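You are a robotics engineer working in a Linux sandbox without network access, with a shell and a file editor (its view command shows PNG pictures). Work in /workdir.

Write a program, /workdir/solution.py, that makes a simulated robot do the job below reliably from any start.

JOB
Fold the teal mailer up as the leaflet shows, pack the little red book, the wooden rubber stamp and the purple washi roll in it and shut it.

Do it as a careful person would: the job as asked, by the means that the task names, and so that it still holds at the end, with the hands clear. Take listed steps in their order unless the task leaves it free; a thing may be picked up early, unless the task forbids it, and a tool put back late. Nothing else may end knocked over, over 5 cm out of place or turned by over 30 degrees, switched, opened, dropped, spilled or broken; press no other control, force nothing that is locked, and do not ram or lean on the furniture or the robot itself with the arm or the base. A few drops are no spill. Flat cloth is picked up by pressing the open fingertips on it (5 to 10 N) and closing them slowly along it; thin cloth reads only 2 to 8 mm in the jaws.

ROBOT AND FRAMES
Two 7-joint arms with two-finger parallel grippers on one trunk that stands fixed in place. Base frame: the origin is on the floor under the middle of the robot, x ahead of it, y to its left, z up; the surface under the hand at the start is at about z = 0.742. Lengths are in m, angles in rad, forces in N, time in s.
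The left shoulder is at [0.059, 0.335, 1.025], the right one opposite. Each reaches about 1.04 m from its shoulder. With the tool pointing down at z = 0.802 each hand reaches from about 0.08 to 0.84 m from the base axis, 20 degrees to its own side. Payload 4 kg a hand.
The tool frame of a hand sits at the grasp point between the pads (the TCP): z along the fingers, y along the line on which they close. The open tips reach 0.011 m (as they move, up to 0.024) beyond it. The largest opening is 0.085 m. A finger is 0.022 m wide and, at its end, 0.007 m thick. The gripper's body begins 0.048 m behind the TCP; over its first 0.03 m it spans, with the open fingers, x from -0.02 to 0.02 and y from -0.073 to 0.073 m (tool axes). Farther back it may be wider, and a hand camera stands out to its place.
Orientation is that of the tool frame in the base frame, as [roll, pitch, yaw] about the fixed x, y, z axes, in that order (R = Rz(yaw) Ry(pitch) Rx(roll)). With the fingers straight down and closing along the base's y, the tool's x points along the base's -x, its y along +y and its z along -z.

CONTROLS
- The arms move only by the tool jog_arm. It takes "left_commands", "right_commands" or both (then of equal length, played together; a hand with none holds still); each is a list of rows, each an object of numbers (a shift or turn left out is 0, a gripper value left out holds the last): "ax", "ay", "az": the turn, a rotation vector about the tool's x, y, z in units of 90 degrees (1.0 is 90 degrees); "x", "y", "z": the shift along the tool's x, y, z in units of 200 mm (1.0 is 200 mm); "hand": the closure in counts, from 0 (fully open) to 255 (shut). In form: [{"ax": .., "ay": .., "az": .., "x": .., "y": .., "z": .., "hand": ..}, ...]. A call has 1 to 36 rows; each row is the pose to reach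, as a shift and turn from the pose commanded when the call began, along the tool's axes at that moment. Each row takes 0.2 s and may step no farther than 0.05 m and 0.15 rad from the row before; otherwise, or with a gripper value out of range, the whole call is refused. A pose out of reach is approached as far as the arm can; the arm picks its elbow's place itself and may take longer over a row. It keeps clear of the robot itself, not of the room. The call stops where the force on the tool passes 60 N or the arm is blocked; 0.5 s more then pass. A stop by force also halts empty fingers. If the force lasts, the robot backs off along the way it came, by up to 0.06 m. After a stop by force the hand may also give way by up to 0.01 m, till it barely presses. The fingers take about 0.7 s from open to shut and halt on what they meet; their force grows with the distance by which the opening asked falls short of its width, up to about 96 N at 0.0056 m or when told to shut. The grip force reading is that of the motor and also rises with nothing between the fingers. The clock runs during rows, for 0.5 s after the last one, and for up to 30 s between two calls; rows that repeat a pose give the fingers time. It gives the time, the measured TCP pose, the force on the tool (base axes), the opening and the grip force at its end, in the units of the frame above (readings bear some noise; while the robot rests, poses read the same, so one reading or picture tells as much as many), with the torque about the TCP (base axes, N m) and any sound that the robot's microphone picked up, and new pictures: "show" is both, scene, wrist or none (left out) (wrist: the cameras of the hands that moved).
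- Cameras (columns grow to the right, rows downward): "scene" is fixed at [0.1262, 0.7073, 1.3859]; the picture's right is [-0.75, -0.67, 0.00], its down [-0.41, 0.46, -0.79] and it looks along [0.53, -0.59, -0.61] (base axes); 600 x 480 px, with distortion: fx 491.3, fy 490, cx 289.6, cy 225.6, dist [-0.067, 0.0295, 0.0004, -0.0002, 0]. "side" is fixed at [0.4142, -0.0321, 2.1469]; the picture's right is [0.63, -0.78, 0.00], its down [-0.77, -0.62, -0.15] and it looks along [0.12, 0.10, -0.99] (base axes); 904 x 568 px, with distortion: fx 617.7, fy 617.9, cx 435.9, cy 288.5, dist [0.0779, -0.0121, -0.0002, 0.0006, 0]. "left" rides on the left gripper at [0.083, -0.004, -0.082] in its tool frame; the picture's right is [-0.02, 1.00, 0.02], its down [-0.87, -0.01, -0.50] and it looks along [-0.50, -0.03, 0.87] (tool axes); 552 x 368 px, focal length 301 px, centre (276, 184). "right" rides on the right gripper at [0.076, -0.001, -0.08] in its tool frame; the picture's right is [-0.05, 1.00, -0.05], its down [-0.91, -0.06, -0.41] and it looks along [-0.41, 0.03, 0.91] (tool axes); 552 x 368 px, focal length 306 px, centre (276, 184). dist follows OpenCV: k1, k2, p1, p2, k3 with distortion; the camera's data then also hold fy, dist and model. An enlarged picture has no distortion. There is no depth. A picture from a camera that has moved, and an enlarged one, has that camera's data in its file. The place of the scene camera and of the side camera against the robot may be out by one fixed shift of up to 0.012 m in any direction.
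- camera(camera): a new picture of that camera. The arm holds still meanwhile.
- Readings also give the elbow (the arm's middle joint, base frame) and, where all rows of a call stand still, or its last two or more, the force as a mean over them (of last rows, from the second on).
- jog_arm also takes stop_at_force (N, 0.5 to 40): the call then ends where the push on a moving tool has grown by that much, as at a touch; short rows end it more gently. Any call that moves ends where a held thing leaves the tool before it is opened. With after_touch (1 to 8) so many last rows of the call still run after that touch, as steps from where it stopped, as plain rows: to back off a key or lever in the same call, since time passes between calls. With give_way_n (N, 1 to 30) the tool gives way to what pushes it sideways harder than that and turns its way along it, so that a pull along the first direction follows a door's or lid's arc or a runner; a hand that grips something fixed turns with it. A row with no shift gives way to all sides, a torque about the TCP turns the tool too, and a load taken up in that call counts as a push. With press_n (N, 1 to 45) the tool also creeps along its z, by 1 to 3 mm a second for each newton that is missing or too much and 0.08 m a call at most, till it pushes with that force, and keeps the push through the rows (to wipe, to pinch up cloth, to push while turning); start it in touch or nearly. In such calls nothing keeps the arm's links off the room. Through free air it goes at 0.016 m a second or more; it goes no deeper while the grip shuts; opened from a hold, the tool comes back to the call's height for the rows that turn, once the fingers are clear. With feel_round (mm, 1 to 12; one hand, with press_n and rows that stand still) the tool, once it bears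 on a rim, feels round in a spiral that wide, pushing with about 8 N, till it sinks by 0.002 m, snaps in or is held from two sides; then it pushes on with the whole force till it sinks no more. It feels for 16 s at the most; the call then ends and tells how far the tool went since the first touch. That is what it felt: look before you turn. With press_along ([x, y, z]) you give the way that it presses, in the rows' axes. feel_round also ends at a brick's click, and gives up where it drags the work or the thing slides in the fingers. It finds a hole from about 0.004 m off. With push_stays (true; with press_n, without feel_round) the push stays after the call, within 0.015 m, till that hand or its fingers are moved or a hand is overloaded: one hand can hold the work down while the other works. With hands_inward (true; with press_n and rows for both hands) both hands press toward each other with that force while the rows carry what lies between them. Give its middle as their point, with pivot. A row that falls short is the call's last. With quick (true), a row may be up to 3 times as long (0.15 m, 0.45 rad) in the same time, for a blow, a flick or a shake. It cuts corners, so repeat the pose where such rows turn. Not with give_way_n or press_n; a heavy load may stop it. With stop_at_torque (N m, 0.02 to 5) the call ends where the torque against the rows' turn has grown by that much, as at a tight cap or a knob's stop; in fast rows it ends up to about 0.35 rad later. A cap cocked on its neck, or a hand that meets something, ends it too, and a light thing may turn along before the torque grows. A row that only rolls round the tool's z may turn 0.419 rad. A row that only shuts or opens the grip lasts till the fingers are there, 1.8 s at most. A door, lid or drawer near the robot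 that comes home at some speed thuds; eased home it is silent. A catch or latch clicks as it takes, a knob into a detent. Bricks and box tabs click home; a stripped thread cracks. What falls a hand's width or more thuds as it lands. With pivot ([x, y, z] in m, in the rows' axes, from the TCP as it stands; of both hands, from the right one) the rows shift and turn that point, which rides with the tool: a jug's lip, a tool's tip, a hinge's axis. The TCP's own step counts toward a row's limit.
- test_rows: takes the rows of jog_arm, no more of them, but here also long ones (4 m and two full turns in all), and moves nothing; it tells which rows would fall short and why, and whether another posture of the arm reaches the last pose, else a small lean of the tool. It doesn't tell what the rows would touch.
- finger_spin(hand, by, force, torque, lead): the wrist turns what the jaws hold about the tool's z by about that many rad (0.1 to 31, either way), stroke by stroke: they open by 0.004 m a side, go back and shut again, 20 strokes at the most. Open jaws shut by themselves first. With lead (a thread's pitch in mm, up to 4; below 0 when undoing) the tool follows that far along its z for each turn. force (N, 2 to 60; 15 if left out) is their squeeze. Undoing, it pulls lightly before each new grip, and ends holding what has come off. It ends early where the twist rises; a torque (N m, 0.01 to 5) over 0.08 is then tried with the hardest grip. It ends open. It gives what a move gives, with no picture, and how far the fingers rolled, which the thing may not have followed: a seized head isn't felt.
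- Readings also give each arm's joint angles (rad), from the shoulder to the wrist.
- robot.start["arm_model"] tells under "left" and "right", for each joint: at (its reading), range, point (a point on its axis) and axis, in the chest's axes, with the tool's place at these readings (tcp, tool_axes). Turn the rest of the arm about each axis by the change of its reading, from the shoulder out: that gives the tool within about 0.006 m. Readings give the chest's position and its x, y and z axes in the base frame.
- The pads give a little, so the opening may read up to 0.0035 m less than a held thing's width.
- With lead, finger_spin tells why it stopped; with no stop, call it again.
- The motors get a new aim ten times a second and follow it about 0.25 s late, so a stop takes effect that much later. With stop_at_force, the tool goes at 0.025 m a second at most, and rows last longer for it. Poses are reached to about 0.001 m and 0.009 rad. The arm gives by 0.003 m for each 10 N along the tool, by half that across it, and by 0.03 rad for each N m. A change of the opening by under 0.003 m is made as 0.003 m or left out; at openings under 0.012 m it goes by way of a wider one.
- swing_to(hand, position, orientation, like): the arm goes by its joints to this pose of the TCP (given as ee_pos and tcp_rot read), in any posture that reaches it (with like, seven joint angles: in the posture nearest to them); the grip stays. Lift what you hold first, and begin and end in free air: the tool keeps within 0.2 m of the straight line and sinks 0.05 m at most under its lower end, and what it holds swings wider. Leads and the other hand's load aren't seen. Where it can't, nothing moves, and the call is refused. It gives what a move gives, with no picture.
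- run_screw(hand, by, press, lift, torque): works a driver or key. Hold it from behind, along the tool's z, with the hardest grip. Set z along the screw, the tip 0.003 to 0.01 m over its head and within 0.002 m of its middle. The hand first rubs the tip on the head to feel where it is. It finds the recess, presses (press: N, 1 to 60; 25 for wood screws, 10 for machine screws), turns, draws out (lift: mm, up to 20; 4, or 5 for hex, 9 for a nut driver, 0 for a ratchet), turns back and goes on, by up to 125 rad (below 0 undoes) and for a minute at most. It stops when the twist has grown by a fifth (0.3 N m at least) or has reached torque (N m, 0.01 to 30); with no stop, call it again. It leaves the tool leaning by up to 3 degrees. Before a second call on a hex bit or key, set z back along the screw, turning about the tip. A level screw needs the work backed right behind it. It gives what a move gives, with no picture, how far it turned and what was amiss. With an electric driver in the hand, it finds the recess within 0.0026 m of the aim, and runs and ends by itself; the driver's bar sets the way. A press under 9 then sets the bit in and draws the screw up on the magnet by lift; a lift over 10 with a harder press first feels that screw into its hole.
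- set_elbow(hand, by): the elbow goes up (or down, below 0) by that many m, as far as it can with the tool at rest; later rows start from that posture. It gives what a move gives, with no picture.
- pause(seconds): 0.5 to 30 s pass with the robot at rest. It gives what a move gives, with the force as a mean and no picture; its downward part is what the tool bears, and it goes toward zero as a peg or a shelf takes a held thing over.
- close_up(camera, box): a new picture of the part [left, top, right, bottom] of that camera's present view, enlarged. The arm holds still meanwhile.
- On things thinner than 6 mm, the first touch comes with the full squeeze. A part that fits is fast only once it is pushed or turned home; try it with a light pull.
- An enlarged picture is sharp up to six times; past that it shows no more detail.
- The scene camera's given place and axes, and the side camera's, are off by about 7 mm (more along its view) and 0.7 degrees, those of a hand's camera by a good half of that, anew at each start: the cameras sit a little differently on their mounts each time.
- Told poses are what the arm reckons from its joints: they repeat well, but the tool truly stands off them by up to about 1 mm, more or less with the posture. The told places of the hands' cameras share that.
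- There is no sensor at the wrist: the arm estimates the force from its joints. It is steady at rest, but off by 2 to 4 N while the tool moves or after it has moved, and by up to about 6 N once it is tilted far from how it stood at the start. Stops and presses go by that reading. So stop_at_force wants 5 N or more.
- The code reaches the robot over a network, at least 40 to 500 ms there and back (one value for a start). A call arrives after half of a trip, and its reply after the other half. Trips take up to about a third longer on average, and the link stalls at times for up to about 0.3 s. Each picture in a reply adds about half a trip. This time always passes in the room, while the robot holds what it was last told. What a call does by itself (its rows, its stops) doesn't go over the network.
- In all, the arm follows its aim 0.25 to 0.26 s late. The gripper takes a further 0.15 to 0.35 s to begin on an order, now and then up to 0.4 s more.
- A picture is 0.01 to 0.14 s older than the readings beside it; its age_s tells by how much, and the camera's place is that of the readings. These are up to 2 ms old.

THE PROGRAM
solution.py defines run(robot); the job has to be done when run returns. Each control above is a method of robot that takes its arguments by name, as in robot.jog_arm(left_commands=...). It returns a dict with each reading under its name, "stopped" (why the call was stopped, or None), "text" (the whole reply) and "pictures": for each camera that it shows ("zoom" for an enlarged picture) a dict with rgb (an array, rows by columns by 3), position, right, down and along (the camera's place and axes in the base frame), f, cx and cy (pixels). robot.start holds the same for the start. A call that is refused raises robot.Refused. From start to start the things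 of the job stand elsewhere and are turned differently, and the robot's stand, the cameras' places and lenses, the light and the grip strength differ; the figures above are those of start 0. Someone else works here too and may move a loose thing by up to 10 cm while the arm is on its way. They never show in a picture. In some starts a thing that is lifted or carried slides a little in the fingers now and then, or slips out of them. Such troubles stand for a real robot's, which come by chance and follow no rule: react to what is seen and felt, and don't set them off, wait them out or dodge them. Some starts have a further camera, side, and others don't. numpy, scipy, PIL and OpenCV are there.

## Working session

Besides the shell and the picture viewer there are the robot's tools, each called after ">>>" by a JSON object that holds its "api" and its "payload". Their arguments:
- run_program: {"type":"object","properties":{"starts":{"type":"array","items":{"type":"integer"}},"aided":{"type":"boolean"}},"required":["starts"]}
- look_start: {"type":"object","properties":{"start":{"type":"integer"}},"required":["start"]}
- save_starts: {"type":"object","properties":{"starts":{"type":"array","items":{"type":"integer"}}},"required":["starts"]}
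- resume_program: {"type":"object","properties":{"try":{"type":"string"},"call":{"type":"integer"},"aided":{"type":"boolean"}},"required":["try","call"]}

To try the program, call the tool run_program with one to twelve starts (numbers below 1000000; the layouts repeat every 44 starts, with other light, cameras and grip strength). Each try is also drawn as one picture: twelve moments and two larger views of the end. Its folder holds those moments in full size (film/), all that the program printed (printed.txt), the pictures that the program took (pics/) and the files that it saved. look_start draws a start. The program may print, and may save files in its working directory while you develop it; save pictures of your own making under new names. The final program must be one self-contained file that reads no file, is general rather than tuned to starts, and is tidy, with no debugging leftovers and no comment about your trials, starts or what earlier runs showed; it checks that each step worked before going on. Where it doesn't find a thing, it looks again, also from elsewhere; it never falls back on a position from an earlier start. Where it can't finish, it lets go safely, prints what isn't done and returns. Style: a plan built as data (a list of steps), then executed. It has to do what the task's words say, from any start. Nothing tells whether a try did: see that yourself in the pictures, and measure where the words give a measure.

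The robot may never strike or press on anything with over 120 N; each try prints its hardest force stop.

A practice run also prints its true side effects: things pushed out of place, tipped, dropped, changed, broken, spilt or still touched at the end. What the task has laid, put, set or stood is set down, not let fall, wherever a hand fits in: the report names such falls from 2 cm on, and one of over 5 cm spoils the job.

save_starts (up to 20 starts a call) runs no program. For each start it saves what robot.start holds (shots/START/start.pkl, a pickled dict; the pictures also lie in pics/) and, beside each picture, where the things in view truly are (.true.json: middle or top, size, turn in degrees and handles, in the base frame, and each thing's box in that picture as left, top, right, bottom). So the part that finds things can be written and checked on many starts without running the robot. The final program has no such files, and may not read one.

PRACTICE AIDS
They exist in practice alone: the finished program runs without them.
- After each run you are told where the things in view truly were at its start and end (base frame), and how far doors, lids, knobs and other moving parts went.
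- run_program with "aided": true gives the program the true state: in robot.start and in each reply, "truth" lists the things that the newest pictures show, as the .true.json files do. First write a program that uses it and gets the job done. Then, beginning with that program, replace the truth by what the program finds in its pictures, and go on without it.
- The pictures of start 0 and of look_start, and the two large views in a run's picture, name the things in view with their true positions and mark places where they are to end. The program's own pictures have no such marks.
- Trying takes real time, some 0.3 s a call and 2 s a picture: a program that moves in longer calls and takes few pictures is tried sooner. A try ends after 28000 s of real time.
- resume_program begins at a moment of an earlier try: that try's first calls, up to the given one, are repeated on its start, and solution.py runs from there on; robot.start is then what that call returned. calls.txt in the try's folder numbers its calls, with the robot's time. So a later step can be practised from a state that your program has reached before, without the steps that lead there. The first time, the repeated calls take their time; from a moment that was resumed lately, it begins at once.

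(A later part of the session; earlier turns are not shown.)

```bash
cd /workdir && cat src/b_see.py && cat dev/harness.py && cat dev/t6.py
```

```text
# ---------------------------------------------------------------- seeing the mailer

CAMERAS = ("left", "right", "scene", "side")


def unit(vectors):
    return vectors / np.maximum(np.linalg.norm(vectors, axis=-1, keepdims=True), 1e-9)


def ramp(values, low, high):
    return np.clip((values - low) / (high - low), 0, 1)


def teal(colours):
    red, green, blue = np.moveaxis(colours, -1, 0)
    return ramp((np.minimum(green, blue) - red) / (np.maximum(green, blue) + 12), 0.12, 0.26)


class View:
    """A picture, the place that it was taken from, and balls that cover the robot as it stood then."""

    def __init__(self, camera, picture, arms):
        self.camera, self.arms = camera, arms
        self.focal, self.centre = picture["f"], np.array([picture["cx"], picture["cy"]]) - 0.5
        self.told_place = self.place = np.array(picture["position"]) * 1000
        self.told_axes = self.axes = np.array([picture[axis] for axis in ("right", "down", "along")])
        rgb = np.ascontiguousarray(picture["rgb"], np.float32)
        if picture.get("dist") is not None:
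            lens, plain = (np.array([[self.focal, 0, self.centre[0]], [0, f, self.centre[1]], [0, 0, 1]]) for f in (picture["fy"], self.focal))
            rgb = cv2.undistort(rgb, lens, np.array(picture["dist"], float), None, plain)
        self.rgb = cv2.GaussianBlur(rgb, (0, 0), 0.7)
        self.size = np.array(rgb.shape[1::-1])

    def correct(self, error):
        """Allow for the shift and turn by which the camera sits off its told place."""
        self.place = self.told_place + error[:3] @ self.told_axes
        self.axes = turn(error[3:]).T @ self.told_axes

    def pixels(self, points):
        seen = (points - self.place) @ self.axes.T
        return np.where(seen[..., 2:] > 10, self.focal * seen[..., :2] / np.maximum(seen[..., 2:], 10) + self.centre, -99)

    def shows(self, points):
        pixels = self.pixels(points)
        return np.all((pixels > 2) & (pixels < self.size - 3), axis=-1)

    def blocked(self, points):
        """Whether the robot may be in the way of each line of sight."""
        centres, sights = self.arms[:, :3] - self.place, points - self.place
        along = unit(sights) @ centres.T
        abreast = np.clip(along, 0, np.linalg.norm(sights, axis=1, keepdims=True))
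        gap = np.sum(centres ** 2, axis=1) - self.arms[:, 3] ** 2
        return np.any((gap > 0) & (gap - 2 * abreast * along + abreast ** 2 < 0), axis=1)

    def card_evidence(self):
        """Far points all over the picture, and for each how much speaks for card on the way there."""
        pixels = np.stack(np.meshgrid(*[np.arange(8, size - 4, 18) for size in self.size]), axis=-1).reshape(-1, 2)
        points = self.place + 900 * np.column_stack([(pixels - self.centre) / self.focal, np.ones(len(pixels))]) @ self.axes
        evidence = teal(self.colours(points[None])[0]) - 0.5
        return points, evidence * ((evidence > 0) | ~self.blocked(points))

    def colours(self, points):
        """The colours at a two-way array of points."""
        pixels = np.clip(self.pixels(points), -9, 9999).astype(np.float32)
        return cv2.remap(self.rgb, pixels, None, cv2.INTER_LINEAR, borderMode=cv2.BORDER_REPLICATE)


def level_grid(middle, reach, step):
    """Points of a level square; x grows with the column and y with the row."""
    across = np.arange(-reach, reach + step / 2, step)
    return np.asarray(middle, float) + across[None, :, None] * X + across[:, None, None] * Y


def find_blank(view, height):
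    """Match the flat blank's outline against the teal on the table. Gives the match, 0 to 1, and the mailer."""
    step, grid = 5.0, level_grid((520, 200, height), 800, 5.0)
    evidence = ((teal(view.colours(grid)) - 0.3) * view.shows(grid)).astype(np.float32)
    best = 0, None
    for yaw in range(-180, 180, 3):
        shape = np.zeros((141, 141), np.float32)
        for panel in PANELS.values():
            cv2.fillPoly(shape, [np.int32((panel.outline @ turn(Z, yaw)[:2, :2].T / step + 70) * 16)], 1, shift=4)
        pattern = 2 * shape - cv2.dilate(shape, np.ones((13, 13)))
        _, match, _, (column, row) = cv2.minMaxLoc(cv2.filter2D(evidence, -1, pattern / np.abs(pattern).sum() * 2, borderType=cv2.BORDER_CONSTANT))
        if match > best[0]:
            best = match, Mailer(grid[row, column], yaw)
    return best


def trace_blank():
    """Points all round each panel, the way out at each, whether it is on a cut edge, and a map of the flat blank."""
    chart = np.full((1400, 1400), -1, np.int16)
    rims = []
    for index, panel in enumerate(PANELS.values()):
        cv2.fillPoly(chart, [np.int32(np.round(2 * panel.outline + 700))], index)
        sense = np.sign(cv2.contourArea(panel.outline.astype(np.float32), True))
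        for a, b in zip(panel.outline, np.roll(panel.outline, -1, axis=0)):
            count = int(np.linalg.norm(b - a) / 4.5)
            rims += [(index, *(a + (b - a) * (k + 0.5) / count), CARD / 2, *np.cross([*unit(b - a), 0], sense * Z)) for k in range(count)]
    panel, point, out = np.hsplit(np.array(rims), [1, 4])
    column, row = np.int32(2 * (point + 1.5 * out) + 700).T[:2]
    plain = np.abs(point[:, 1]) < 250
    return panel[plain, 0].astype(int), point[plain], out[plain], chart[row, column][plain] < 0, chart


RIM_PANEL, RIM_POINT, RIM_OUT, RIM_CUT, CHART = trace_blank()
CREASES = list(PANELS)


def hangs_on(name, crease):
    return name is not None and (name == crease or hangs_on(PANELS[name].parent, crease))


CARRIES = np.array([[hangs_on(name, crease) for name in PANELS] for crease in PANELS])


class Solid:
    """The mailer's panels, placed in the robot's frame."""

    def __init__(self, mailer):
        placed = mailer.placements().values()
        self.origin = mailer.origin
        self.rotations = np.array([mailer.axes @ rotation for rotation, _ in placed])
        self.shifts = mailer.to_base([shift for _, shift in placed])

    def first_hit(self, eye, points):
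        """How far each line of sight runs till it meets card."""
        rays = np.einsum("nj,pjk->pnk", unit(points - eye), self.rotations)
        starts = np.einsum("pj,pjk->pk", eye - self.shifts, self.rotations)[:, None]
        reach = (CARD / 2 - starts[..., 2]) / np.where(np.abs(rays[..., 2]) < 1e-6, 1e-6, rays[..., 2])
        cells = np.clip(2 * (starts + reach[..., None] * rays) + 700.5, 0, 1399).astype(int)
        hit = (CHART[cells[..., 1], cells[..., 0]] == np.arange(len(PANELS))[:, None]) & (reach > 0)
        return np.where(hit, reach, np.inf).min(axis=0)

    def overlap(self, views, evidence):
        return sum(np.isfinite(self.first_hit(view.place, points)) @ weight for view, (points, weight) in zip(views, evidence))

    def edges(self, view, chosen=slice(None)):
        """Those rim points at which the teal should end in a view: their panels, places and the ways across the edge."""
        panel = RIM_PANEL[chosen]
        rotations = self.rotations[panel]
        points, out = (np.einsum("njk,nk->nj", rotations, flat[chosen]) for flat in (RIM_POINT, RIM_OUT))
        points += self.shifts[panel]
        face = rotations[:, :, 2] * np.sign(np.sum(rotations[:, :, 2] * (view.place - points), axis=1, keepdims=True))
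        points += CARD / 2 * face
        distance, ray = np.linalg.norm(points - view.place, axis=1), unit(points - view.place)
        facing, cut_facing = -np.sum(face * ray, axis=1), -np.sum(out * ray, axis=1)
        across = unit(out * facing[:, None] - face * cut_facing[:, None])
        inside, near, beyond = self.first_hit(view.place, np.vstack([points + by * across for by in (-1.5, 2, 5)])).reshape(3, -1)
        cut_shows = RIM_CUT[chosen] & (CARD * cut_facing > np.maximum(1.5, 2 * distance / view.focal)) & (near > distance) & (beyond > distance - 15)
        good = (view.shows(points + 4 * across) & view.shows(points - 4 * across) & ~view.blocked(points)
                & (facing > 0.15) & (np.hypot(facing, cut_facing) > 0.4) & (distance > 40)
                & (inside > distance - 12) & (cut_shows | np.isinf(near) & np.isinf(beyond)))
        return panel[good], points[good], across[good]

    def leverage(self, view, panel, points, across):
        """How far edge points move across their edges for a change of each entry in the tracker's state."""
        def moment(about):
            return np.radians(np.cross(points - about, across))

        bends = [moment(rotation @ part.hinge + shift) @ rotation @ np.cross(part.out, Z) * carried[panel]
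                 for part, rotation, shift, carried in zip(PANELS.values(), self.rotations, self.shifts, CARRIES)]
        camera = -np.hstack([across @ view.axes.T, moment(view.place) @ view.axes.T])
        return np.column_stack([across, moment(self.origin)[:, 2], *bends, *[camera * (name == view.camera) for name in CAMERAS]])


def edge_offsets(view, points, across, reach):
    """How far out from each point the teal ends in the picture; not a number where it does not end within reach."""
    if not len(points):
        return np.zeros(0)
    along = np.arange(-np.ceil(np.max(reach)) - 3, np.ceil(np.max(reach)) + 3.1, 0.5)
    colours = view.colours(points[:, None] + along[:, None] * across[:, None])
    card, along = teal(colours), along[5:-5]
    drop = np.minimum(card[:, :-10], card[:, 2:-8]) - np.minimum(card[:, 8:-2], card[:, 10:])
    slope = np.linalg.norm(colours[:, 6:-4] - colours[:, 4:-6], axis=2)
    crossing = (card[:, 4:-6] > 0.5) & (card[:, 5:-5] <= 0.5) & (drop > 0.6)
    nearest = along[np.where(crossing, np.abs(along), np.inf).argmin(axis=1)]
    blur = np.maximum(0.7, 1.5 * np.linalg.norm(points - view.place, axis=1, keepdims=True) / view.focal)
    weight = slope ** 3 * np.exp(-0.5 * ((along - nearest[:, None]) / blur) ** 2) + 1e-9
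    offsets = weight @ along / weight.sum(axis=1)
    return np.where(crossing.any(axis=1) & (np.abs(offsets) < reach), offsets, np.nan)


class Tracker:
    """A Kalman filter on the mailer's edges for its place and turn, its creases, and how each camera really sits."""

    BENDS = slice(4, 4 + len(PANELS))

    def __init__(self, mailer):
        self.mailer = mailer
        self.errors = np.zeros((len(CAMERAS), 6))
        on_hand, fixed = [4, 4, 9, 0.45, 0.45, 0.45], [10, 10, 18, 0.8, 0.8, 0.8]
        self.covariance = np.diag(np.square([30, 30, 8, 3] + [0.0] * len(PANELS) + 2 * on_hand + 2 * fixed))

    def state(self):
        return np.r_[self.mailer.origin, self.mailer.yaw, list(self.mailer.bend.values()), self.errors.ravel()]

    def adopt(self, state, views):
        self.mailer.origin, self.mailer.yaw = state[:3].copy(), state[3]
        self.mailer.bend.update(zip(PANELS, state[self.BENDS]))
        self.errors = state[self.BENDS.stop:].reshape(-1, 6)
        for view in views:
            view.correct(self.errors[CAMERAS.index(view.camera)])

    def may_have_slid(self, by):
        self.covariance[:4, :4] += np.diag(np.square([by, by, 0, by / 3]))

    def may_have_bent(self, name, by):
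        index = 4 + CREASES.index(name)
        self.covariance[index] = self.covariance[:, index] = 0
        self.covariance[index, index] = by ** 2

    def firm_rims(self):
        """The rim points that hang on no crease whose angle is still to be found."""
        return ~CARRIES[np.diag(self.covariance)[self.BENDS] > 36].any(axis=0)[RIM_PANEL]

    def felt_table(self, height):
        gain = self.covariance[2] / (self.covariance[2, 2] + 0.1)
        self.adopt(self.state() + gain * (height - self.mailer.origin[2]), [])
        self.covariance -= np.outer(gain, self.covariance[2])

    def search_place(self, views):
        """Find the mailer again, by the area that it covers, after it has slid far."""
        evidence, state = [view.card_evidence() for view in views], self.state()

        def misfit(change):
            self.mailer.origin, self.mailer.yaw = state[:3] + (*change[:2], 0), state[3] + change[2] / 3
            return np.linalg.norm(change) / 10 - Solid(self.mailer).overlap(views, evidence)

        tries = [minimize(misfit, np.zeros(3), method="Nelder-Mead", options=dict(initial_simplex=np.eye(4, 3) * by, xatol=1, fatol=1)) for by in (40, -40)]
        misfit(min(tries, key=lambda found: found.fun).x)
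        self.may_have_slid(10)

    def search_bend(self, views, name):
        """Try a crease at all angles and keep the one that shows best, unless nothing shows at any."""
        self.may_have_bent(name, 3)
        chosen, evidence = CARRIES[CREASES.index(name)][RIM_PANEL] & self.firm_rims(), [view.card_evidence() for view in views]
        expected, scores, overlaps = self.mailer.bend[name], [], []
        angles = np.r_[expected, np.arange(min(-50 if "ear" in name else 0, expected - 25), expected + 25, 2.5)]
        for angle in angles:
            solid = Solid(self.mailer.bent(**{name: angle}))
            offsets = np.concatenate([edge_offsets(view, *solid.edges(view, chosen)[1:], 4) for view in views])
            scores.append(np.sum(np.nan_to_num(1 - (offsets / 3.5) ** 2, nan=-0.3)))
            overlaps.append(solid.overlap(views, evidence))
        surprise = ramp(np.abs(angles - expected), 0, 30)
        merit = scores * (1 - surprise / 2) - 8 * np.sqrt(surprise) + np.minimum(0, np.subtract(overlaps, max(overlaps)) + 8)
        self.mailer.bend[name] = angles[np.argmax(merit)]

    def fit(self, views, tolerances, trial=False):
        """Draw the estimate to the edges in the views. Tells what share of the edges then lies where it should."""
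        prior, chosen = self.state(), self.firm_rims()
        for tolerance in tolerances:
            solid, information, pull, found = Solid(self.mailer), 0 * self.covariance, 0 * prior, []
            for view in views:
                panel, points, across = solid.edges(view, chosen)
                offsets = edge_offsets(view, points, across, 2.5 * tolerance)
                seen = np.isfinite(offsets)
                leverage = solid.leverage(view, panel[seen], points[seen], across[seen])
                weight = 1 / (1 + (offsets[seen] / tolerance) ** 2) ** 2 / (2 + seen.sum() / 40)
                information += leverage.T * weight @ leverage
                pull += leverage.T * weight @ (offsets[seen] + leverage @ (self.state() - prior))
                found.extend(seen)
            covariance = np.linalg.solve(np.eye(len(prior)) + self.covariance @ information, self.covariance)
            self.adopt(prior + covariance @ pull, views)
        if not trial:
            self.covariance = (covariance + covariance.T) / 2
        return (sum(found) + 10) / (len(found) + 10)

    def follow(self, views, worked):
        """Bring the estimate up to date after work on these creases."""
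        for name in worked:
            self.may_have_bent(name, 10)
        before = self.state()
        if self.fit(views, (5, 4, 3, 2), trial=True) < 0.6:
            self.adopt(before, views)
            self.search_place(views)
            before = self.state()
            self.fit(views, (5, 4, 3, 2), trial=True)
        for name in worked:
            self.search_bend(views, name)
            before[4 + CREASES.index(name)] = self.mailer.bend[name]
        self.adopt(before, views)
        return self.fit(views, (5, 4, 3, 2, 1.5, 1, 1))


def arm_shape(hand, pose, elbow):
    """Balls that cover an arm and its hand, as rows of centre and radius."""
    half, end = pose.width / 2, tip_reach(pose.width)
    pairs = [(0, half + 5, end - 7, 15), (0, half + 6, end - 20, 15), (0, half + 7, end - 33, 16), (0, half + 17, end - 46, 24),
             (0, half / 2 + 44, -52, 24), (0, 58, -75, 26), (0, half / 2 + 10, -52, 26), (58, 22, -146, 34)]
    balls = [(x, s * y, z, radius) for x, y, z, radius in pairs for s in (1, -1)]
    balls += [(0, 0, z, 50) for z in range(-100, -340, -35)] + [(83, 0, -92, 28), (-42, 0, -98, 28)]
    balls = [(*(pose.tcp + pose.rotation @ ball[:3]), ball[3]) for ball in np.array(balls)]
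    for joint in (SHOULDER[hand], pose.tcp - WRIST * pose.rotation[:, 2]):
        balls += [(*centre, 56) for centre in np.linspace(joint, elbow, 11)]
    return np.array(balls)


class Eyes:
    """Takes pictures and keeps track of the mailer in them."""

    def __init__(self, robot, hands):
        self.robot, self.hands, self.mailer = robot, hands, hands.mailer
        self.tracker = Tracker(self.mailer)
        self.first = {camera: self.view(camera, picture) for camera, picture in robot.start["pictures"].items() if camera in CAMERAS}

    def arms(self):
        return np.vstack([arm_shape(hand, self.hands.read_pose(hand), np.array(self.hands.reading[hand + "_elbow"]) * 1000) for hand in SIDE])

    def view(self, camera, picture=None):
        view = View(camera, picture or self.hands.heard(self.robot.camera(camera=camera))["pictures"][camera], self.arms())
        view.correct(self.tracker.errors[CAMERAS.index(camera)])
        return view

    def close_ups(self):
        """An enlarged picture of the mailer from the fixed camera that sees most of it, if one sees enough."""
        solid, seen = Solid(self.mailer), {}
        for camera in self.first.keys() - SIDE.keys():
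            view = self.first[camera]
            view.arms = self.arms()
            view.correct(self.tracker.errors[CAMERAS.index(camera)])
            seen[view] = view.pixels(solid.edges(view)[1])
        view = max(seen, key=lambda view: len(seen[view]))
        if len(seen[view]) < 20:
            return []
        half = view.size * min(0.5, np.max((np.ptp(seen[view], axis=0) / 2 + 25) / view.size))
        middle = np.clip((seen[view].min(axis=0) + seen[view].max(axis=0)) / 2, half, view.size - half)
        box = [int(value) for value in (*(middle - half), *(middle + half))]
        return [self.view(view.camera, self.hands.heard(self.robot.close_up(camera=view.camera, box=box))["pictures"]["zoom"])]

    def look(self, worked, slid, locked):
        self.tracker.may_have_slid(slid)
        for name in PANELS:
            raised = any(abs(self.mailer.bend[crease]) > 5 for crease in PANELS if hangs_on(name, crease))
            self.tracker.may_have_bent(name, 2.5 if raised and name not in locked else 0)
        return self.tracker.follow(self.close_ups() + [self.view(hand) for hand in SIDE], worked)

# ================= dev harness
from scipy.optimize import least_squares
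import pickle, base64, inspect, traceback, time
np.set_printoptions(precision=1, suppress=True, linewidth=200)
LOG = None; SHOWN={}
def log(*a):
    if LOG: print(*a, file=LOG, flush=True)
    else: print(*a)
def short(n): return ''.join(w[0] for w in n.split()) if ' ' in n else n
TRUE = {'front':'front wall','back':'back wall','lid':'lid','flap':'tuck flap'}
for s_ in SIDE:
    TRUE.update({s_+' front ear':s_+' front ear',s_+' back ear':s_+' back ear',s_+' outer':s_+' outer wall',s_+' top':s_+' wall top',s_+' inner':s_+' inner wall',s_+' wing':s_+' lid wing'})
def fmt(v,p=1): return '('+' '.join(f'{x:.{p}f}' for x in v)+')'
class Spy:
    def __init__(s, robot, calls=0):
        s.robot=robot; s.calls=calls; s.start=robot.start; s.Refused=robot.Refused; s.job=None; s.T={}; s.note(robot.start)
    def note(s,r):
        for t in r.get('truth') or []: s.T[t['name'].replace('teal mailer ','')]=t
    def __getattr__(s,name):
        def call(**kw):
            r=getattr(s.robot,name)(**kw); s.calls+=1
            if name not in ('camera','close_up'): s.T={}
            s.note(r)
            if 'left_ee_pos' in r and s.job:
                H=s.job.hands; old=H.reading; H.reading=r; out=[]
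                who=[f for f in inspect.stack(0)[1:6] if f.function not in ('go','go_together','call','send','swing')][0]
                for h in SIDE:
                    if h+'_commands' in kw or kw.get('hand')==h:
                        e=''
                        if h+'_commands' in kw:
                            c=kw[h+'_commands'][-1]; a=H.aim[h]; p=a.tcp+a.rotation@np.array([c['x'],c['y'],c['z']])*200
                            e=' e'+fmt((H.read_pose(h).tcp-p)@s.job.mailer.axes)
                        out.append(f"{h[0].upper()}{fmt(H.tips(h))}{e} F{fmt(H.force(h),0)} w{H.width(h):.1f}"+(f" g{r[h+'_gripper_force']:.0f}" if r[h+'_gripper_force']>2 and H.width(h)>.5 else '')+(' T'+fmt(np.array(r[h+'_wrist_torque'])@s.job.mailer.axes) if np.linalg.norm(r[h+'_wrist_torque'])>.9 else '')+(' J'+fmt(r[h+'_joint angles']) if r['stopped'] or 'approached as' in r['text'] else ''))
                    elif np.linalg.norm(H.force(h))>7: out.append(f"{h[0]}F{fmt(H.force(h),0)}")
                H.reading=old
                log(f"{s.calls} {r['clock']:.0f}s {who.function}",*out)
                for l in r['text'].split('\n'):
                    if not l.startswith(('clock','left_','right_','chest')) and 'joints allow' not in l: log('   !',l[:200].split('; the commanded')[0])
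            elif 'heard' in r['text']: log('   ! (in picture)',[l for l in r['text'].split('\n') if 'heard' in l])
            return r
        return call
def true_pose(T,m):
    ref={'back wall':(59,0),'front wall':(-59,0),'left outer wall':(0,98.2),'right outer wall':(0,-98.2)}
    pairs=[(v,np.array(T[n]['pivot'][:2])*1000) for n,v in ref.items() if n in T]
    if 'teal mailer' not in T: return None
    c=np.array(T['teal mailer']['centre'][:2])*1000; y=T['teal mailer']['yaw']+90; pairs.append(((0,0),c))
    def res(p): return np.r_[np.concatenate([p[:2]+turn(Z,p[2])[:2,:2]@v-w for v,w in pairs]),wrap(p[2]-y)]
    return least_squares(res,[*c,wrap(y)]).x
NAMES={'book':'little red book','stamp':'wooden rubber stamp','roll':'purple washi roll'}
def pack_view(v): return {**v.__dict__,'rgb':cv2.imencode('.jpg',v.rgb.round().astype(np.uint8),[cv2.IMWRITE_JPEG_QUALITY,98,cv2.IMWRITE_JPEG_SAMPLING_FACTOR,cv2.IMWRITE_JPEG_SAMPLING_FACTOR_444])[1]}
JOB=[]; _follow=Tracker.follow; _find=find_thing; _place=Tracker.search_place
def truth_of(job):
    T=job.robot.T; p=true_pose(T,job.mailer)
    if p is None: return None
    m=job.mailer.bent(**{n:T[t]['now'] for n,t in TRUE.items() if t in T}); m.origin=np.array([*p[:2],job.true_z]); m.yaw=p[2]; return m
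def follow(K,views,worked):
    if not JOB: return _follow(K,views,worked)
    job=JOB[0]; R=job.robot; m=job.mailer; t=truth_of(job); T=R.T; b=m.bent(); t0=time.process_time()
    pickle.dump(dict(state=K.state(),cov=K.covariance,views=[pack_view(v) for v in views],worked=worked,truth=t and t.__dict__),open(f'look_{R.calls:03d}.pkl','wb'))
    share=_follow(K,views,worked); o=[f"{R.calls}   LOOK moved{fmt([*b.from_base(m.origin)[:2],m.yaw-b.yaw],0)} {share:.2f}"]
    if t:
        e=[*t.from_base(m.origin)[:2],m.yaw-t.yaw]
        if np.abs(e).max()>1.2: o.append('ERR'+fmt(e))
        if abs(m.origin[2]-SHOWN.get('z',0))>.4: SHOWN['z']=m.origin[2]; o.append(f'zerr{m.origin[2]-t.origin[2]:.1f}')
        if T['teal mailer']['tilt']>1: o.append(f"tilt {T['teal mailer']['tilt']}")
    for n in TRUE:
        e=m.bend[n]-t.bend[n] if t else 0
        if abs(m.bend[n]-SHOWN.get(n,0))>3 or abs(e-SHOWN.get(n+'e',0))>4: SHOWN.update({n:m.bend[n],n+'e':e}); o.append(f"{short(n)}={m.bend[n]:.0f}"+(f'[{t.bend[n]:.0f}]' if abs(e)>2.5 else ''))
    for k,n in NAMES.items():
        if t and n in T:
            c=t.from_base(np.array(T[n]['centre'])*1000)
            if abs(c[1])<100 and np.linalg.norm(c-SHOWN.get(k,0))>3: SHOWN[k]=c; o.append(k+fmt([*c,wrap(T[n]['yaw']-t.yaw,180)],0))
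    if time.process_time()-t0>3: o.append(f'cpu{time.process_time()-t0:.0f}')
    log(*o); return share
def search_place(K,views): log('   LOST'); _place(K,views)
Tracker.follow=follow; Tracker.search_place=search_place
def find_thing(view,look,face,foot,reach):
    f=_find(view,look,face,foot,reach)
    if JOB:
        job=JOB[0]; R=job.robot; k=[k for k in LOOKS if LOOKS[k] is look][0]; t=R.T.get(NAMES[k])
        pickle.dump(dict(view=pack_view(view),name=k,foot=foot,reach=reach,truth=t),open(f'find_{R.calls:03d}_{k}.pkl','wb'))
        if not f: log(f"{R.calls}   FIND {k} NONE",t and fmt([*job.mailer.from_base(np.array(t['centre'])*1000),t['tilt']],0)); return f
        log(f"{R.calls}   FIND {k} {f.match:.2f} {fmt([*job.mailer.from_base(f.top),wrap(f.yaw-job.mailer.yaw,180)],0)} w{f.width:.1f}",*(['ERR'+fmt([*(f.top-np.array([*t['centre'][:2],t['foot_top_z'][1]])*1000)@job.mailer.axes,wrap(f.yaw-t['yaw']+90*(k=='stamp'),180)*(k!='roll'),f.width-t['size'][k!='stamp']*1000],0),f"tilt{t['tilt']}"*(t['tilt']>1)] if t else []))
    return f
_ff=follow_face
def follow_face(a,b,thing):
    r=_ff(a,b,thing); job=JOB[0]; name=[k for k in job.things if job.things[k] is thing][0]; t=job.robot.T.get(NAMES[name])
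    pickle.dump(dict(grip=pack_view(a),view=pack_view(b),thing=tuple(thing)),open(f'seat_{job.robot.calls:03d}_{name}.pkl','wb'))
    log(f'   SEAT {r[0]:.2f} scale - {r[1]}',t and fmt(job.mailer.from_base(np.array(t['centre'])*1000)-job.hands.tips('right'))+f" tilt {t['tilt']}"); return r
_fuller=box_is_fuller
def box_is_fuller(job):
    r=_fuller(job); log(f'   COVERED {job.covered:.0f} {r}'); return r
class DryJob(Job):
    def look(job,*a,**k): return 1
    def stands(job,*a,**k): return True
DRY_SKIP=('find_mailer','square_up','find_things')
def dump_state(job):
    H=job.hands; K=job.eyes.tracker
    return dict(calls=job.robot.calls,mailer=job.mailer.__dict__,aim={h:tuple(p) for h,p in H.aim.items()},reading={k:v for k,v in H.reading.items() if k not in('pictures','truth')},
        errors=K.errors,cov=K.covariance,first={c:{**v.__dict__,'rgb':None} for c,v in job.eyes.first.items()},things={k:tuple(t) for k,t in job.things.items()},
        extra={k:v for k,v in job.__dict__.items() if k not in ('robot','mailer','hands','eyes','things')})
def run(robot):
    global LOG
    LOG=open('log.txt','w'); st=pickle.loads(base64.b64decode(DEV_STATE)) if DEV_STATE else None
    spy=Spy(robot,st['calls'] if st else 0)
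    spy.start={**st['reading'],'pictures':{}} if st else {**robot.start,'pictures':{c:p for c,p in robot.start['pictures'].items() if c!='side' or DEV_SIDE}}
    job=Job(spy); spy.job=job; JOB.append(job)
    if st:
        job.mailer.__dict__.update(st['mailer']); job.hands.aim={h:Pose(*p) for h,p in st['aim'].items()}; job.__dict__.update(st['extra']); job.things={k:Thing(*t) for k,t in st['things'].items()}
        job.eyes.tracker.errors=st['errors']; job.eyes.tracker.covariance=st['cov']
        for c,d in st['first'].items(): job.eyes.first[c]=v=View.__new__(View); v.__dict__.update(d)
    elif 'teal mailer' in spy.T: T=spy.T; job.true_z=(sum(T['teal mailer']['foot_top_z'])+T['teal mailer']['centre'][2])/3*1000-1.5
    try:
        for i in range(DEV_FIRST,len(PLAN)+1):
            pickle.dump(dump_state(job),open(f'state_{i:02d}.pkl','wb'))
            if i>DEV_LAST or i==len(PLAN): break
            log(f'== {i} {PLAN[i].what}'); PLAN[i].action(job,*PLAN[i].arguments)
    except Exception as e: log(traceback.format_exc()[-(200 if isinstance(e,Failed) else 900):]); print('EXC',i,e)
# replay looks of steps a..b with other worked creases: t6.py 'glob' a b name,name
import sys; sys.path.insert(0,'dev'); from data import *
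a,b=int(sys.argv[2]),int(sys.argv[3]); worked=[w for w in sys.argv[4].split(',') if w]
def load(f):
    L=pickle.load(open(f,'rb')); m=S.Mailer(); K=S.Tracker(m); V=[unpack(v) for v in L['views']]; K.adopt(L['state'],V); K.covariance=L['cov'].copy()
    t=S.Mailer(); t.__dict__.update(L['truth'] or m.__dict__); return L,m,K,V,t
for d in sorted(glob.glob('runs/'+sys.argv[1])):
    cur=0; o=[]
    for l in open(d+'/log.txt'):
        if l.startswith('== '): cur=int(l.split()[1])
        elif 'LOOK' in l and a<=cur<=b:
            c=int(l.split()[0]); L,m,K,V,t=load(f'{d}/look_{c:03d}.pkl'); sh=K.follow(V,worked or L['worked'])
            e=np.r_[t.from_base(m.origin)[:2],m.yaw-t.yaw]
            o.append(' '.join(f"{m.bend[n]:.0f}[{t.bend[n]:.0f}]" for n in worked or L['worked'])+(f' E{np.abs(e).max():.0f}' if np.abs(e).max()>2 else '')+f' {sh:.2f}')
    print(d[5:],' | '.join(o),flush=True)
```

```bash
cd /workdir && cat src/c_things.py src/e_pack.py src/f_shut.py
```

```text
# ---------------------------------------------------------------- seeing the things

Patch = namedtuple("Patch", "oval shift length width tint")
Look = namedtuple("Look", "height patches")
Thing = namedtuple("Thing", "top yaw length width match face")
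LOOKS = {
    "book": Look(16, [Patch(False, 0, 76, 56, (0.68, -0.12, -0.3)), Patch(False, 2.3, 63.5, 48, (0.04, -0.1, 0.55)),
                      Patch(True, 1, 38, 28, (-0.12, 0, 0.05))]),
    "stamp": Look(17, [Patch(False, 0, 42, 48, (0.25, -0.29, 0.1)), Patch(True, 0, 24, 26, (0.14, -0.12, -0.35))]),
    "roll": Look(16, [Patch(True, 0, 48, 48, (0.24, 0.42, -0.15)), Patch(True, 0, 32.7, 32.7, (0.08, 0.08, 0.4)),
                      Patch(True, 0, 28.6, 28.6, (0, 0, -0.45))]),
}
TINT_WEIGHT = np.array([1, 1, 0.5], np.float32)


def tints(colours):
    """Redness, blueness and brightness, on scales on which light and colour cast only add a constant."""
    red, green, blue = np.moveaxis(np.log(colours + 8), -1, 0)
    return np.stack([red - green, blue - green, green], axis=-1) * TINT_WEIGHT


def covers(patch, points):
    half = np.array([patch.length, patch.width]) / 2
    off = np.abs(points[..., :2] - (patch.shift, 0))
    outside = (np.linalg.norm(off / half, axis=-1) - 1) * half.min() if patch.oval else np.max(off - half, axis=-1)
    return ramp(outside, 1.2, -1.2)[..., None]


def sketch(look, slant=(0, 0, 0)):
    """The tints on and round a thing's top, a pixel to the mm, on a neutral ground and with the side that a slanting view shows."""
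    body = look.patches[0]
    points = grid_under(np.zeros((body.width + 9, body.length + 9)))
    side = np.max([covers(body, points + np.multiply(slant, look.height * part)) for part in (0.5, 1)], axis=0)
    picture = side * (*body.tint[:2], body.tint[2] - 0.5)
    for patch in look.patches:
        picture += covers(patch, points) * (patch.tint - picture)
    return (picture * TINT_WEIGHT).astype(np.float32)


def grid_under(picture):
    rows, columns = (np.arange(count) - count // 2 for count in picture.shape[:2])
    return columns[None, :, None] * X + rows[:, None, None] * Y


def face_of(view, look, top, yaw, length):
    """The tints on a thing's top as a view shows them, brought to the size of its sketch."""
    points = grid_under(sketch(look)[6:-6, 6:-6]) * length / look.patches[0].length @ turn(Z, yaw).T + top
    return cv2.GaussianBlur(tints(view.colours(points)), (0, 0), 0.8)


def fit_thing(view, look, face, top, yaw):
    """Shift, turn and scale a thing's face, or else its sketch, till it matches the view best."""
    body, ray = look.patches[0], (top - view.place) @ turn(Z, yaw)
    picture = sketch(look, ray / -ray[2]) if face is None else face
    points = grid_under(picture)

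    def placed(guess):
        return points * guess[3] / body.length @ turn(Z, yaw + guess[2] * (not body.oval)).T + top + (*guess[:2], 0)

    def standard(tint):
        tint = tint[shown] - tint[shown].mean(axis=0)
        return tint.ravel() / max(np.linalg.norm(tint), 0.06 * np.sqrt(shown.sum()))

    def misfit(guess):
        return np.sum((standard(tints(view.colours(placed(guess)))) - wanted) ** 2) + ((guess[3] / body.length - 1) / 0.25) ** 4

    start = np.array([0, 0, 0, body.length], float)
    shown = view.shows(placed(start))
    if shown.mean() < 0.6:
        return Thing(top, yaw, body.length, body.width, 0, face)
    wanted = standard(picture)
    best = minimize(misfit, start, method="Nelder-Mead", options=dict(initial_simplex=start + np.eye(5, 4) * 3, xatol=0.2, fatol=1e-3))
    top, yaw, length = top + (*best.x[:2], 0), yaw + best.x[2] * (not body.oval), best.x[3]
    if face is None and shown.all():
        face = face_of(view, look, top, yaw, length)
    return Thing(top, yaw, length, length * body.width / body.length, 1 - best.fun / 2, face)


def match_thing(view, look, face, top, reach):
    body = look.patches[0]
    picture = np.ascontiguousarray((sketch(look) if face is None else face)[::2, ::2])
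    grid, hints = level_grid((0, 0, 0), 2 * int(reach / 2 + body.length / 4 + 3), 2.0), []
    for yaw in [0] if body.oval else range(0, 360, 10):
        points = grid @ turn(Z, yaw).T + top
        seen = tints(view.colours(points))
        match = cv2.matchTemplate(seen, picture, cv2.TM_CCOEFF_NORMED)
        contrast = cv2.matchTemplate(seen, picture, cv2.TM_CCOEFF) / np.sum((picture - picture.mean(axis=(0, 1))) ** 2)
        middles = points[len(picture) // 2:, picture.shape[1] // 2:][:len(match), :match.shape[1]]
        _, best, _, (column, row) = cv2.minMaxLoc(match * ramp(contrast, 0.1, 0.5) * view.shows(middles))
        hints.append((best, yaw, middles[row, column]))
    hints.sort(key=lambda hint: -hint[0])
    return max((fit_thing(view, look, face, middle, yaw) for _, yaw, middle in hints[:5]), key=lambda thing: thing.match)


def find_thing(view, look, face, foot, reach):
    """A thing that stands within reach of a spot, known by its sketch or else by the face that it showed before; or None."""
    thing = match_thing(view, look, None, foot + look.height * Z, reach)
    if thing.match < 0.7 and face is not None:
        again = match_thing(view, look, face, foot + look.height * Z, reach)
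        thing = again if again.match > 0.72 else thing
    return thing._replace(face=face if thing.face is None else thing.face) if thing.match > 0.6 else None


def follow_face(first, second, thing):
    """How alike the fine pattern on a thing is in two views from one place, and how far it has moved down the picture."""
    points = grid_under(np.zeros((int(thing.width) - 3, int(thing.length) - 3))) @ turn(Z, thing.yaw).T + thing.top
    away = unit(first.axes[1] * (1, 1, 0))

    def pattern(view, shift):
        tint = tints(view.colours(points + shift))
        return (cv2.GaussianBlur(tint, (0, 0), 1) - cv2.GaussianBlur(tint, (0, 0), 2)) * view.shows(points + shift)[..., None]

    wanted = unit(pattern(first, 0).ravel())
    return max((wanted @ unit(pattern(second, slid * away - sunk * Z).ravel()), slid) for slid in range(-24, 25) for sunk in range(9))

# ---------------------------------------------------------------- packing

TRAY = 6.0
GATE = (-30, -265)
VIEWPOINTS = [(500, -50), (450, -300), (700, -50), (500, 200), (300, -50)]
Berth = namedtuple("Berth", "spot lean tilt give play")
BERTHS = {"book": Berth((5, 12), -5, 0, (-8, 2), 6), "stamp": Berth((-21, -27), 0, 7, (-8, 12), 2), "roll": Berth((29, -29), -11, 8, (-12, 1), 3)}


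def spot_thing(job, name, view, around, reach):
    """Look for a thing that lies within reach of a place, and note it if it is there."""
    face = job.things[name].face if name in job.things else None
    thing = find_thing(view, LOOKS[name], face, np.array([*around[:2], job.mailer.origin[2] + TRAY]), reach)
    if thing:
        job.things[name] = thing
    return thing is not None


def seek(job, name):
    """Look for a thing from high up, from one place after another."""
    for x, y in VIEWPOINTS:
        travel(job, 290, right=over(job.mailer.from_base((x, y, 0))[:2], stance(90 - job.mailer.yaw), OPEN, 290))
        if spot_thing(job, name, job.eyes.view("right"), (x, y - 100), 250):
            return
    raise Failed(f"the {name} is nowhere to be seen")


def astride_thing(job, name, height, width):
    """The right hand across a thing, with its camera clear of the lid's wing."""
    thing = job.things[name]
    spot = job.mailer.from_base(thing.top)[:2]
    camera = 70 + wrap(thing.yaw - job.mailer.yaw - 70, 180) if name != "roll" else 150
    now = stance_angles("right", job.hands.asked("right").rotation)[0]
    choices = [c for c in (camera, 45 + wrap(camera + 135)) if spot[1] + 105 * sin(c) < -170 or sin(c) <= 0]
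    camera = min(choices, key=lambda c: abs(c - now) > 20)
    return over(spot, turn(Z, camera - 180) @ stance(180, (BERTHS[name].lean, 0)), width, height)


def at_gate(pose, height):
    """The place beside the box where the right hand has room to turn."""
    return over(GATE, pose.rotation, pose.width, height)


def home_in(job, name):
    """Bring the open hand down over a thing, looking at each stage, till it is close above it."""
    hands = job.hands
    height = 40 if np.linalg.norm(job.mailer.from_base(job.things[name].top) - hands.tips("right")) < 50 else 110
    for _ in range(8):
        goal = astride_thing(job, name, height, min(OPEN, job.things[name].width + 20))
        if np.trace(goal.rotation.T @ hands.asked("right").rotation) < 1 + 2 * cos(25):
            travel(job, max(110, hands.tips("right")[2]), right=at_gate(hands.asked("right"), 110))
            hands.go("right", at_gate(goal, 110))
        travel(job, min(110, hands.tips("right")[2]), right=goal)
        aimed = job.things[name]
        if not spot_thing(job, name, job.eyes.view("right"), aimed.top, 130):
            seek(job, name)
            travel(job, 290, right=at_gate(hands.asked("right"), 110))
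        off = np.linalg.norm(job.things[name].top - aimed.top) + abs(wrap(job.things[name].yaw - aimed.yaw, 180))
        if height < 110 and off < 8:
            return
        height = 40 if off < 40 else 110
    raise Failed(f"the hand does not get over the {name}")


def holds(job):
    hands = job.hands
    return hands.width("right") > hands.asked("right").width + 0.5 and hands.reading["right_gripper_force"] > 6


def make_room(job):
    """A finger has come down on a neighbour: ease that aside with the thin end of the finger."""
    hands = job.hands
    eased = hands.shifted("right", 2 * Z)
    hands.go("right", eased, eased, *[eased._replace(width=width) for width in spread(eased.width, min(OPEN, eased.width + 16), 4)], rest=4)
    hands.go("right", hands.shifted("right", 25 * Z))


def take(job, name):
    """Grip a thing across its width and lift it. Gives the hand's view of the grip, or None if it missed."""
    hands = job.hands
    home_in(job, name)
    width = job.things[name].width
    hands.go("right", astride_thing(job, name, 32, width + 10), rest=2)
    if not hands.go("right", astride_thing(job, name, TRAY + 4, width + 10), step=5, stop_at_force=8):
        if hands.tips("right")[2] > TRAY + 9:
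            return make_room(job)
        hands.go("right", hands.shifted("right", Z))
    for squeeze in (2, 5, 8):
        hands.go("right", hands.shifted("right", width=width - squeeze), rest=6)
        if holds(job) and hands.reading["right_gripper_force"] > 12:
            break
    grip = job.eyes.view("right")
    hands.go("right", hands.shifted("right", 32 * Z), step=16)
    return grip if holds(job) else None


def slid_in_hand(job, name, grip):
    """How far the held thing has slid away from the camera since it was gripped; None if it is not there."""
    view = job.eyes.view("right")
    view.place, view.axes = grip.place, grip.axes
    likeness, slid = follow_face(grip, view, job.things[name])
    return slid if likeness > 0.45 and holds(job) else None


def set_down(job, pose, clearance):
    """Lower the held thing till it touches, and let go."""
    hands = job.hands
    hands.go("right", moved(pose, -3 * Z), step=3, stop_at_force=7)
    hands.go("right", hands.shifted("right", width=min(OPEN, hands.width("right") + clearance)), rest=5)


def put_back(job, name):
    """Lay a thing that sits badly in the fingers where it came from."""
    hands = job.hands
    held = hands.asked("right")
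    down = astride_thing(job, name, TRAY + 3, held.width)
    hands.go("right", at_gate(held, 100), at_gate(down, 50), moved(down, 40 * Z), moved(down, 25 * Z), step=25)
    if holds(job):
        set_down(job, down, 10)
    hands.go("right", hands.shifted("right", 50 * Z))


def push_book_aside(job, x, width):
    """The open hand fits only in the middle of the box, so the book is slid to the left wall."""
    hands, rotation, x = job.hands, stance(180, (-5, 0)), np.clip(x, -4, 6)
    stop = tips_at((0, 105, 25), stance(12, (0, 54)))
    hands.go("left", moved(stop, (0, 60, 90)), moved(stop, 30 * Y), stop)
    behind = over((x, BERTHS["book"].spot[1] - width / 2 - BACKING - 3), rotation, 0, CARD + 8)
    ahead = over((x, 75 - width - TIP), rotation, 0, CARD + 8)
    hands.go("right", hands.shifted("right", 25 * Z), hands.shifted("right", 30 * Z), hands.shifted("right", 30 * Z, 0), rest=5)
    hands.go("right", moved(behind, 18 * Z), behind, ahead, moved(ahead, -8 * Y), step=8)
    hands.go("left", moved(stop, (0, 80, 60)))


def box_is_fuller(job):
    """Look into the box from above. Tells whether more of its floor is covered than before."""
    hands = job.hands
    above = over((-15, 0), stance(180), OPEN, 105)
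    hands.go("right", above, rest=3)
    floor = job.mailer.to_base(level_grid((10, 0, 12), 74, 2)[:, 17:-17])
    before, job.covered = job.covered, 4 * np.sum(1 - teal(job.eyes.view("right").colours(floor)))
    hands.go("right", at_gate(above, 110))
    return job.covered > before + 500


def carry_in(job, name, grip):
    """Carry the held thing to its place in the box. Tells whether it got into the box."""
    hands, berth = job.hands, BERTHS[name]
    held, width = hands.asked("right"), hands.width("right")
    down = over(berth.spot, turn(X, -berth.tilt) @ stance(180, (berth.lean, 0)), held.width, CARD + 3)
    above = moved(down, (min(0, -15 - berth.spot[0]), 0, 95))
    if not (hands.go("right", at_gate(held, 42), at_gate(down, 42), step=25) and holds(job)):
        return False
    hands.go("right", moved(above, -180 * Y), above, step=25)
    job.look()
    if holds(job):
        slid = slid_in_hand(job, name, grip)
        if slid is None or abs(slid + np.clip(-slid, *berth.give)) > berth.play:
            put_back(job, name)
            return False
        down = moved(down, np.clip(-slid, *berth.give) * X)
        hands.go("right", moved(down, 78 * Z), moved(down, 20 * Z), step=25)
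        set_down(job, down, 5)
        if name == "book":
            push_book_aside(job, tips_of(down)[0] + slid, width)
        hands.go("right", hands.shifted("right", 75 * Z), step=25)
    return box_is_fuller(job)


def pack(job, name):
    for _ in range(5):
        grip = take(job, name)
        if grip and carry_in(job, name, grip):
            return
    raise Failed(f"the {name} could not be carried to the box")

# ---------------------------------------------------------------- shutting

def fold_wing(job, hand):
    """Roll a wing round with one finger and pinch it toward the lid, so that it springs back to square."""
    hands, mailer, s, name = job.hands, job.mailer, SIDE[hand], hand + " wing"
    crease = mailer.crease(name, (188, 0))
    rotation = turn(Y, 90 - mailer.bend["back"] - mailer.bend["lid"]) @ stance(90 * s, (0, 55 * s))
    back = rotation[:, 1] * np.sign(rotation[:, 1] @ crease.up)

    def roll(angle, radius=None):
        ahead = crease.ahead(angle)
        tip = crease.back_face(angle, radius or np.interp(angle, (80, 150), (48, 32))) - ahead * finger_stands_out(rotation, back, ahead)
        width = (tip - crease.point) @ crease.up + CARD / 2 + np.interp(angle, (95, 125), (14, 0)) if angle > 90 else 64
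        return pad_at(tip, -crease.up, rotation, width)

    travel_round(job, **{hand: moved(roll(-20), 70 * s * Y)})
    job.look()
    for _ in range(2):
        hands.go(hand, *map(roll, spread(-20, 100, 8)), *map(roll, spread(105, 160, 5)), step=20, rest=24)
        hands.go(hand, *map(roll, spread(150, 70, 8)), roll(40, 110))
        mailer.bend[name] = 93
        if job.stands(name, 84, 120):
            return
    job.check(name, 78, 120)


def at_flap(mailer, hand, width, **bends):
    """Where a hand is that has the tuck flap between its fingers, from the side."""
    s, state = SIDE[hand], mailer.bent(**bends)
    along = state.crease("flap").along(state.bend["flap"])
    camera, fingers = s * Y * sin(18) - along * cos(18), -s * Y * cos(18) - along * sin(18)
    return tips_at(state.spot("flap", (293, 60 * s, CARD / 2)), np.column_stack([camera, np.cross(fingers, camera), fingers]), width)


def hold_flap(job, hand):
    """Take the lid by its tuck flap, from the other hand if that holds it."""
    hands, mailer = job.hands, job.mailer
    astride = at_flap(mailer, hand, 60)
    hands.go_freely({hand: [drawn_back(astride, 100), drawn_back(astride, 50)]})
    job.look()
    hands.go(hand, *[at_flap(mailer, hand, width) for width in spread(60, 0.7, 6)], step=20, rest=4)
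    if job.holder:
        leave_flap(job, 30, 0)
    job.holder = hand
    job.look()


def leave_flap(job, width, spring):
    """Give the flap room to spring back, and draw the fingers off over its corner, away from the wing."""
    hands, hand, crease, angle = job.hands, job.holder, job.mailer.crease("flap"), job.mailer.bend["flap"]
    free = hands.shifted(hand, -spring * crease.ahead(angle), width + 2 * spring)
    hands.go(hand, *[hands.shifted(hand, width=width)] * 6, free, rest=4)
    hands.go(hand, *[moved(drawn_back(free, by), min(by, 20) * crease.along(angle)) for by in (8, 16, 24, 40, 100)])
    job.holder = None


def back_the_box(job, hand, y, z, lean):
    """Set the shut fingers against the back wall, so that the box cannot slide away."""
    s = SIDE[hand]
    backing = tips_at((72, y, z), stance(8, lean))
    job.hands.go_freely({hand: [moved(backing, (20, 200 * s - backing.tcp[1], 110)), moved(backing, (20, 140 * s - backing.tcp[1], 0)), moved(backing, 20 * X)]})
    job.look()
    job.hands.go(hand, backing, step=8)


def stop_backing(job, hand):
    s, backing = SIDE[hand], job.hands.asked(hand)
    job.hands.go(hand, moved(backing, 12 * X), moved(backing, (20, 140 * s - backing.tcp[1], 0)), moved(backing, (20, 200 * s - backing.tcp[1], 110)))


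def fold_flap(job):
    """Bend the flap and the lid together, so that their creases balance."""
    mailer = job.mailer
    back_the_box(job, "left", 80, 30, (3, 54))
    stages = [dict(flap=flap, lid=np.interp(flap, (0, 16, 88), (mailer.bend["lid"], mailer.bend["lid"] + 14, 16))) for flap in spread(0, 88, 4)]
    job.hands.go("right", *[moved(at_flap(mailer, "right", 0.7, **bends), -Z) for bends in stages], rest=5)
    if job.hands.width("right") < CARD / 2:
        raise Failed("the tuck flap slipped out of the fingers")
    job.lock({"lid": 15, "flap": 89})
    stop_backing(job, "left")
    job.look()
    job.locked -= {"lid", "flap"}


def astride_ridge(mailer, spot, lid, flap, slack=0):
    """Where the left hand is that has one fingertip on a spot of the tuck flap and one on the lid."""
    state, lean = mailer.bent(lid=lid, flap=flap), np.interp(lid, (36, 65), (12, -11))
    rotation, on_flap = stance(90, (lean, 0)), state.spot("flap", (*spot, 0))
    inward = state.crease("lid").ahead(lid)
    width = (state.spot("lid", (186, 0, 0)) - on_flap) @ inward / (rotation[:, 1] @ inward)
    return pad_at(on_flap, X, rotation, width + slack)


def tuck_flap_in(job):
    """The left hand lowers the lid and squeezes the flap in behind the front wall; the right backs the box."""
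    hands, mailer = job.hands, job.mailer
    astride = astride_ridge(mailer, (283, -20), mailer.bend["lid"], mailer.bend["flap"], 8)
    hands.go_freely({"left": [moved(astride, (0, 190, 50)), moved(astride, 50 * Z), moved(astride, 15 * Z)]})
    hands.go("left", astride, step=5)
    leave_flap(job, 10, 4)
    job.look()
    back_the_box(job, "right", -30, 50, (17, -40))
    drift = hands.asked("left").tcp - astride.tcp
    spot, first = (283 - drift[0], drift[1] - 20), (mailer.bend["lid"], mailer.bend["flap"])
    stages = [(lid, np.interp(lid, (first[0], 42), (first[1], 113)), np.interp(lid, (16, 40), (8, 0))) for lid in spread(first[0], 65, 1.5)]
    hands.go("left", *[astride_ridge(mailer, spot, *stage) for stage in stages if stage[0] < 53])
    if np.linalg.norm(hands.force("left")) > 22:
        raise Failed("the lid is caught on the way down")
    mailer.bend.update(lid=52, flap=107)
    job.look()
    hands.go("left", *[astride_ridge(mailer, spot, *stage) for stage in stages if stage[0] >= 53])
    mailer.bend.update(lid=65, flap=108)
    job.check("lid", 55, 75)


def press_lid_home(job):
    hands, mailer, y = job.hands, job.mailer, job.hands.tips("left")[1]

    def on_lid(lid, width=78):
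        rotation = stance(90, (np.interp(lid, (65, 85), (-11, 0)), 0))
        return pad_at(mailer.bent(lid=lid).spot("lid", (186, y, 0)), -X, rotation, width)

    hands.go("left", *[on_lid(66, width) for width in spread(hands.asked("left").width, 78, 4)], rest=2)
    hands.go("left", *map(on_lid, spread(66, 90, 2)))
    stop_backing(job, "right")
    mailer.bend.update(lid=86, flap=94)
    job.look()
    above = over((-40, 0), stance(90), 0, 100)
    hands.go("left", hands.shifted("left", 30 * Z), above, rest=4)
    hands.go("left", moved(above, -35 * Z), step=5, rest=14)
    home = hands.tips("left")[2] < 76
    mailer.bend.update(lid=90, flap=90)
    hands.go("left", above, moved(above, (0, 100, 100)), step=15)
    if not home:
        raise Failed("the lid does not go all the way down")
    job.check("lid", 85, 97)
```

```bash
cd /workdir && export OMP_NUM_THREADS=1 && python3 dev/t6.py '037_*' 7 7 back 2>&1 | cut -c1-200; dev/s 41 19 8 8 | cut -c1-220
```

```text
037_start10 38[36] 0.98 | 102[100] 0.90
037_start14 40[39] 0.98 | 100[100] 0.81
037_start15 40[38] 0.95 | 101[100] 0.87
037_start17 37[36] 0.99 | 95[97] 0.98
037_start18 37[36] 0.98 | 102[100] 0.88
037_start19 
037_start20 40[37] 0.98 | 101[100] 0.87
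037_start21 43[43] 0.97 | 99[99] 0.84
037_start22 36[35] 0.96 | 102[99] 0.80
037_start23 39[36] 0.96 | 99[93] 0.74
037_start24 41[38] 0.97 | 101[100] 0.86
037_start5 37[36] 0.99 | 100[100] 0.69
# 041_start19
== 8 crease the back wall
113 187s let_go R(-17.2 1.8 20.1) e(0.7 -0.0 0.1) F(-1 0 -1) w0.0
114 196s go_freely L(269.9 119.5 117.1) e(0.5 0.1 -0.7) F(1 -1 -1) w0.0 R(-0.2 -167.0 100.0) e(0.4 -0.2 0.1) F(0 -1 -1) w68.8
115 198s go_freely L(273.0 119.5 116.2) e(0.3 -0.4 -0.4) F(1 -1 0) w0.0 R(0.4 -171.9 14.7) e(0.4 -0.1 -0.5) F(0 -1 -1) w68.8
116 199s hold_down R(1.4 -171.5 8.9) e(1.5 0.4 10.4) F(-3 -2 15) w70.1 g6
117 200s press R(2.0 -171.5 8.7) e(2.0 0.5 14.6) F(-5 -3 22) w70.4 g10
120 LOOK(-1 -1 0) 0.92 lfe=-47
121 207s overfold_back L(27.3 10.2 52.5) e(0.1 0.2 -0.4) F(1 0 0) w0.0 rF(-4 -3 22)
122 210s crease_down L(17.8 9.9 46.7) e(0.7 0.0 1.8) F(3 -1 1) w0.0 rF(-4 -2 22)
123 212s crease_down L(15.4 9.8 44.0) e(1.9 -0.2 3.1) F(4 0 4) w0.0 rF(-4 -2 22)
124 214s crease_down L(13.6 10.1 41.0) e(3.4 0.2 4.3) F(5 1 7) w0.0 rF(-4 -2 22)
125 216s crease_down L(12.3 10.1 38.7) e(5.0 0.1 6.5) F(6 1 11) w0.0 rF(-4 -2 22)
126 218s crease_down L(7.6 9.6 32.7) e(2.9 -0.3 5.3) F(4 0 11) w0.0 rF(-2 -2 21)
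127 220s crease_down L(7.8 9.6 30.9) e(5.2 -0.3 8.8) F(6 0 17) w0.0 rF(-2 -2 21)
128 222s crease_down L(7.8 9.5 28.8) e(6.7 -0.4 12.3) F(7 2 25) w0.0 rF(-2 -2 20)
129 224s crease_down L(9.2 9.1 26.4) e(9.0 -0.7 15.6) F(8 2 31) w0.0 rF(-2 -2 20)
130 226s crease_down L(10.3 8.7 24.5) e(10.6 -1.1 19.5) F(8 1 38) w0.0 rF(-2 -2 20)
131 232s crease_down L(8.0 8.8 20.1) e(8.5 -1.1 15.1) F(7 0 29) w0.0 rF(-2 -2 20)
132 235s overfold_back L(161.2 9.7 211.8) e(0.5 -0.3 0.2) F(-1 0 -2) w0.0 rF(-2 -2 21)
133 237s let_go R(1.1 -170.3 23.2) e(0.6 0.2 0.3) F(0 -2 0) w68.8
   LOST
136 LOOK(-20 1 6) 0.81 front=82 back=110[94] lid=-10[1] lbe=-45 rfe=-43 rbe=-45[-27]
^^^^^^^^^^^^^^^^
  File "solution.py", line 1528, in check
    raise Failed(f"the {name} panel stands at {self.mailer.bend[name]:.0f} degrees")
<run_path>.Failed: the back panel stands at 110 degrees
```

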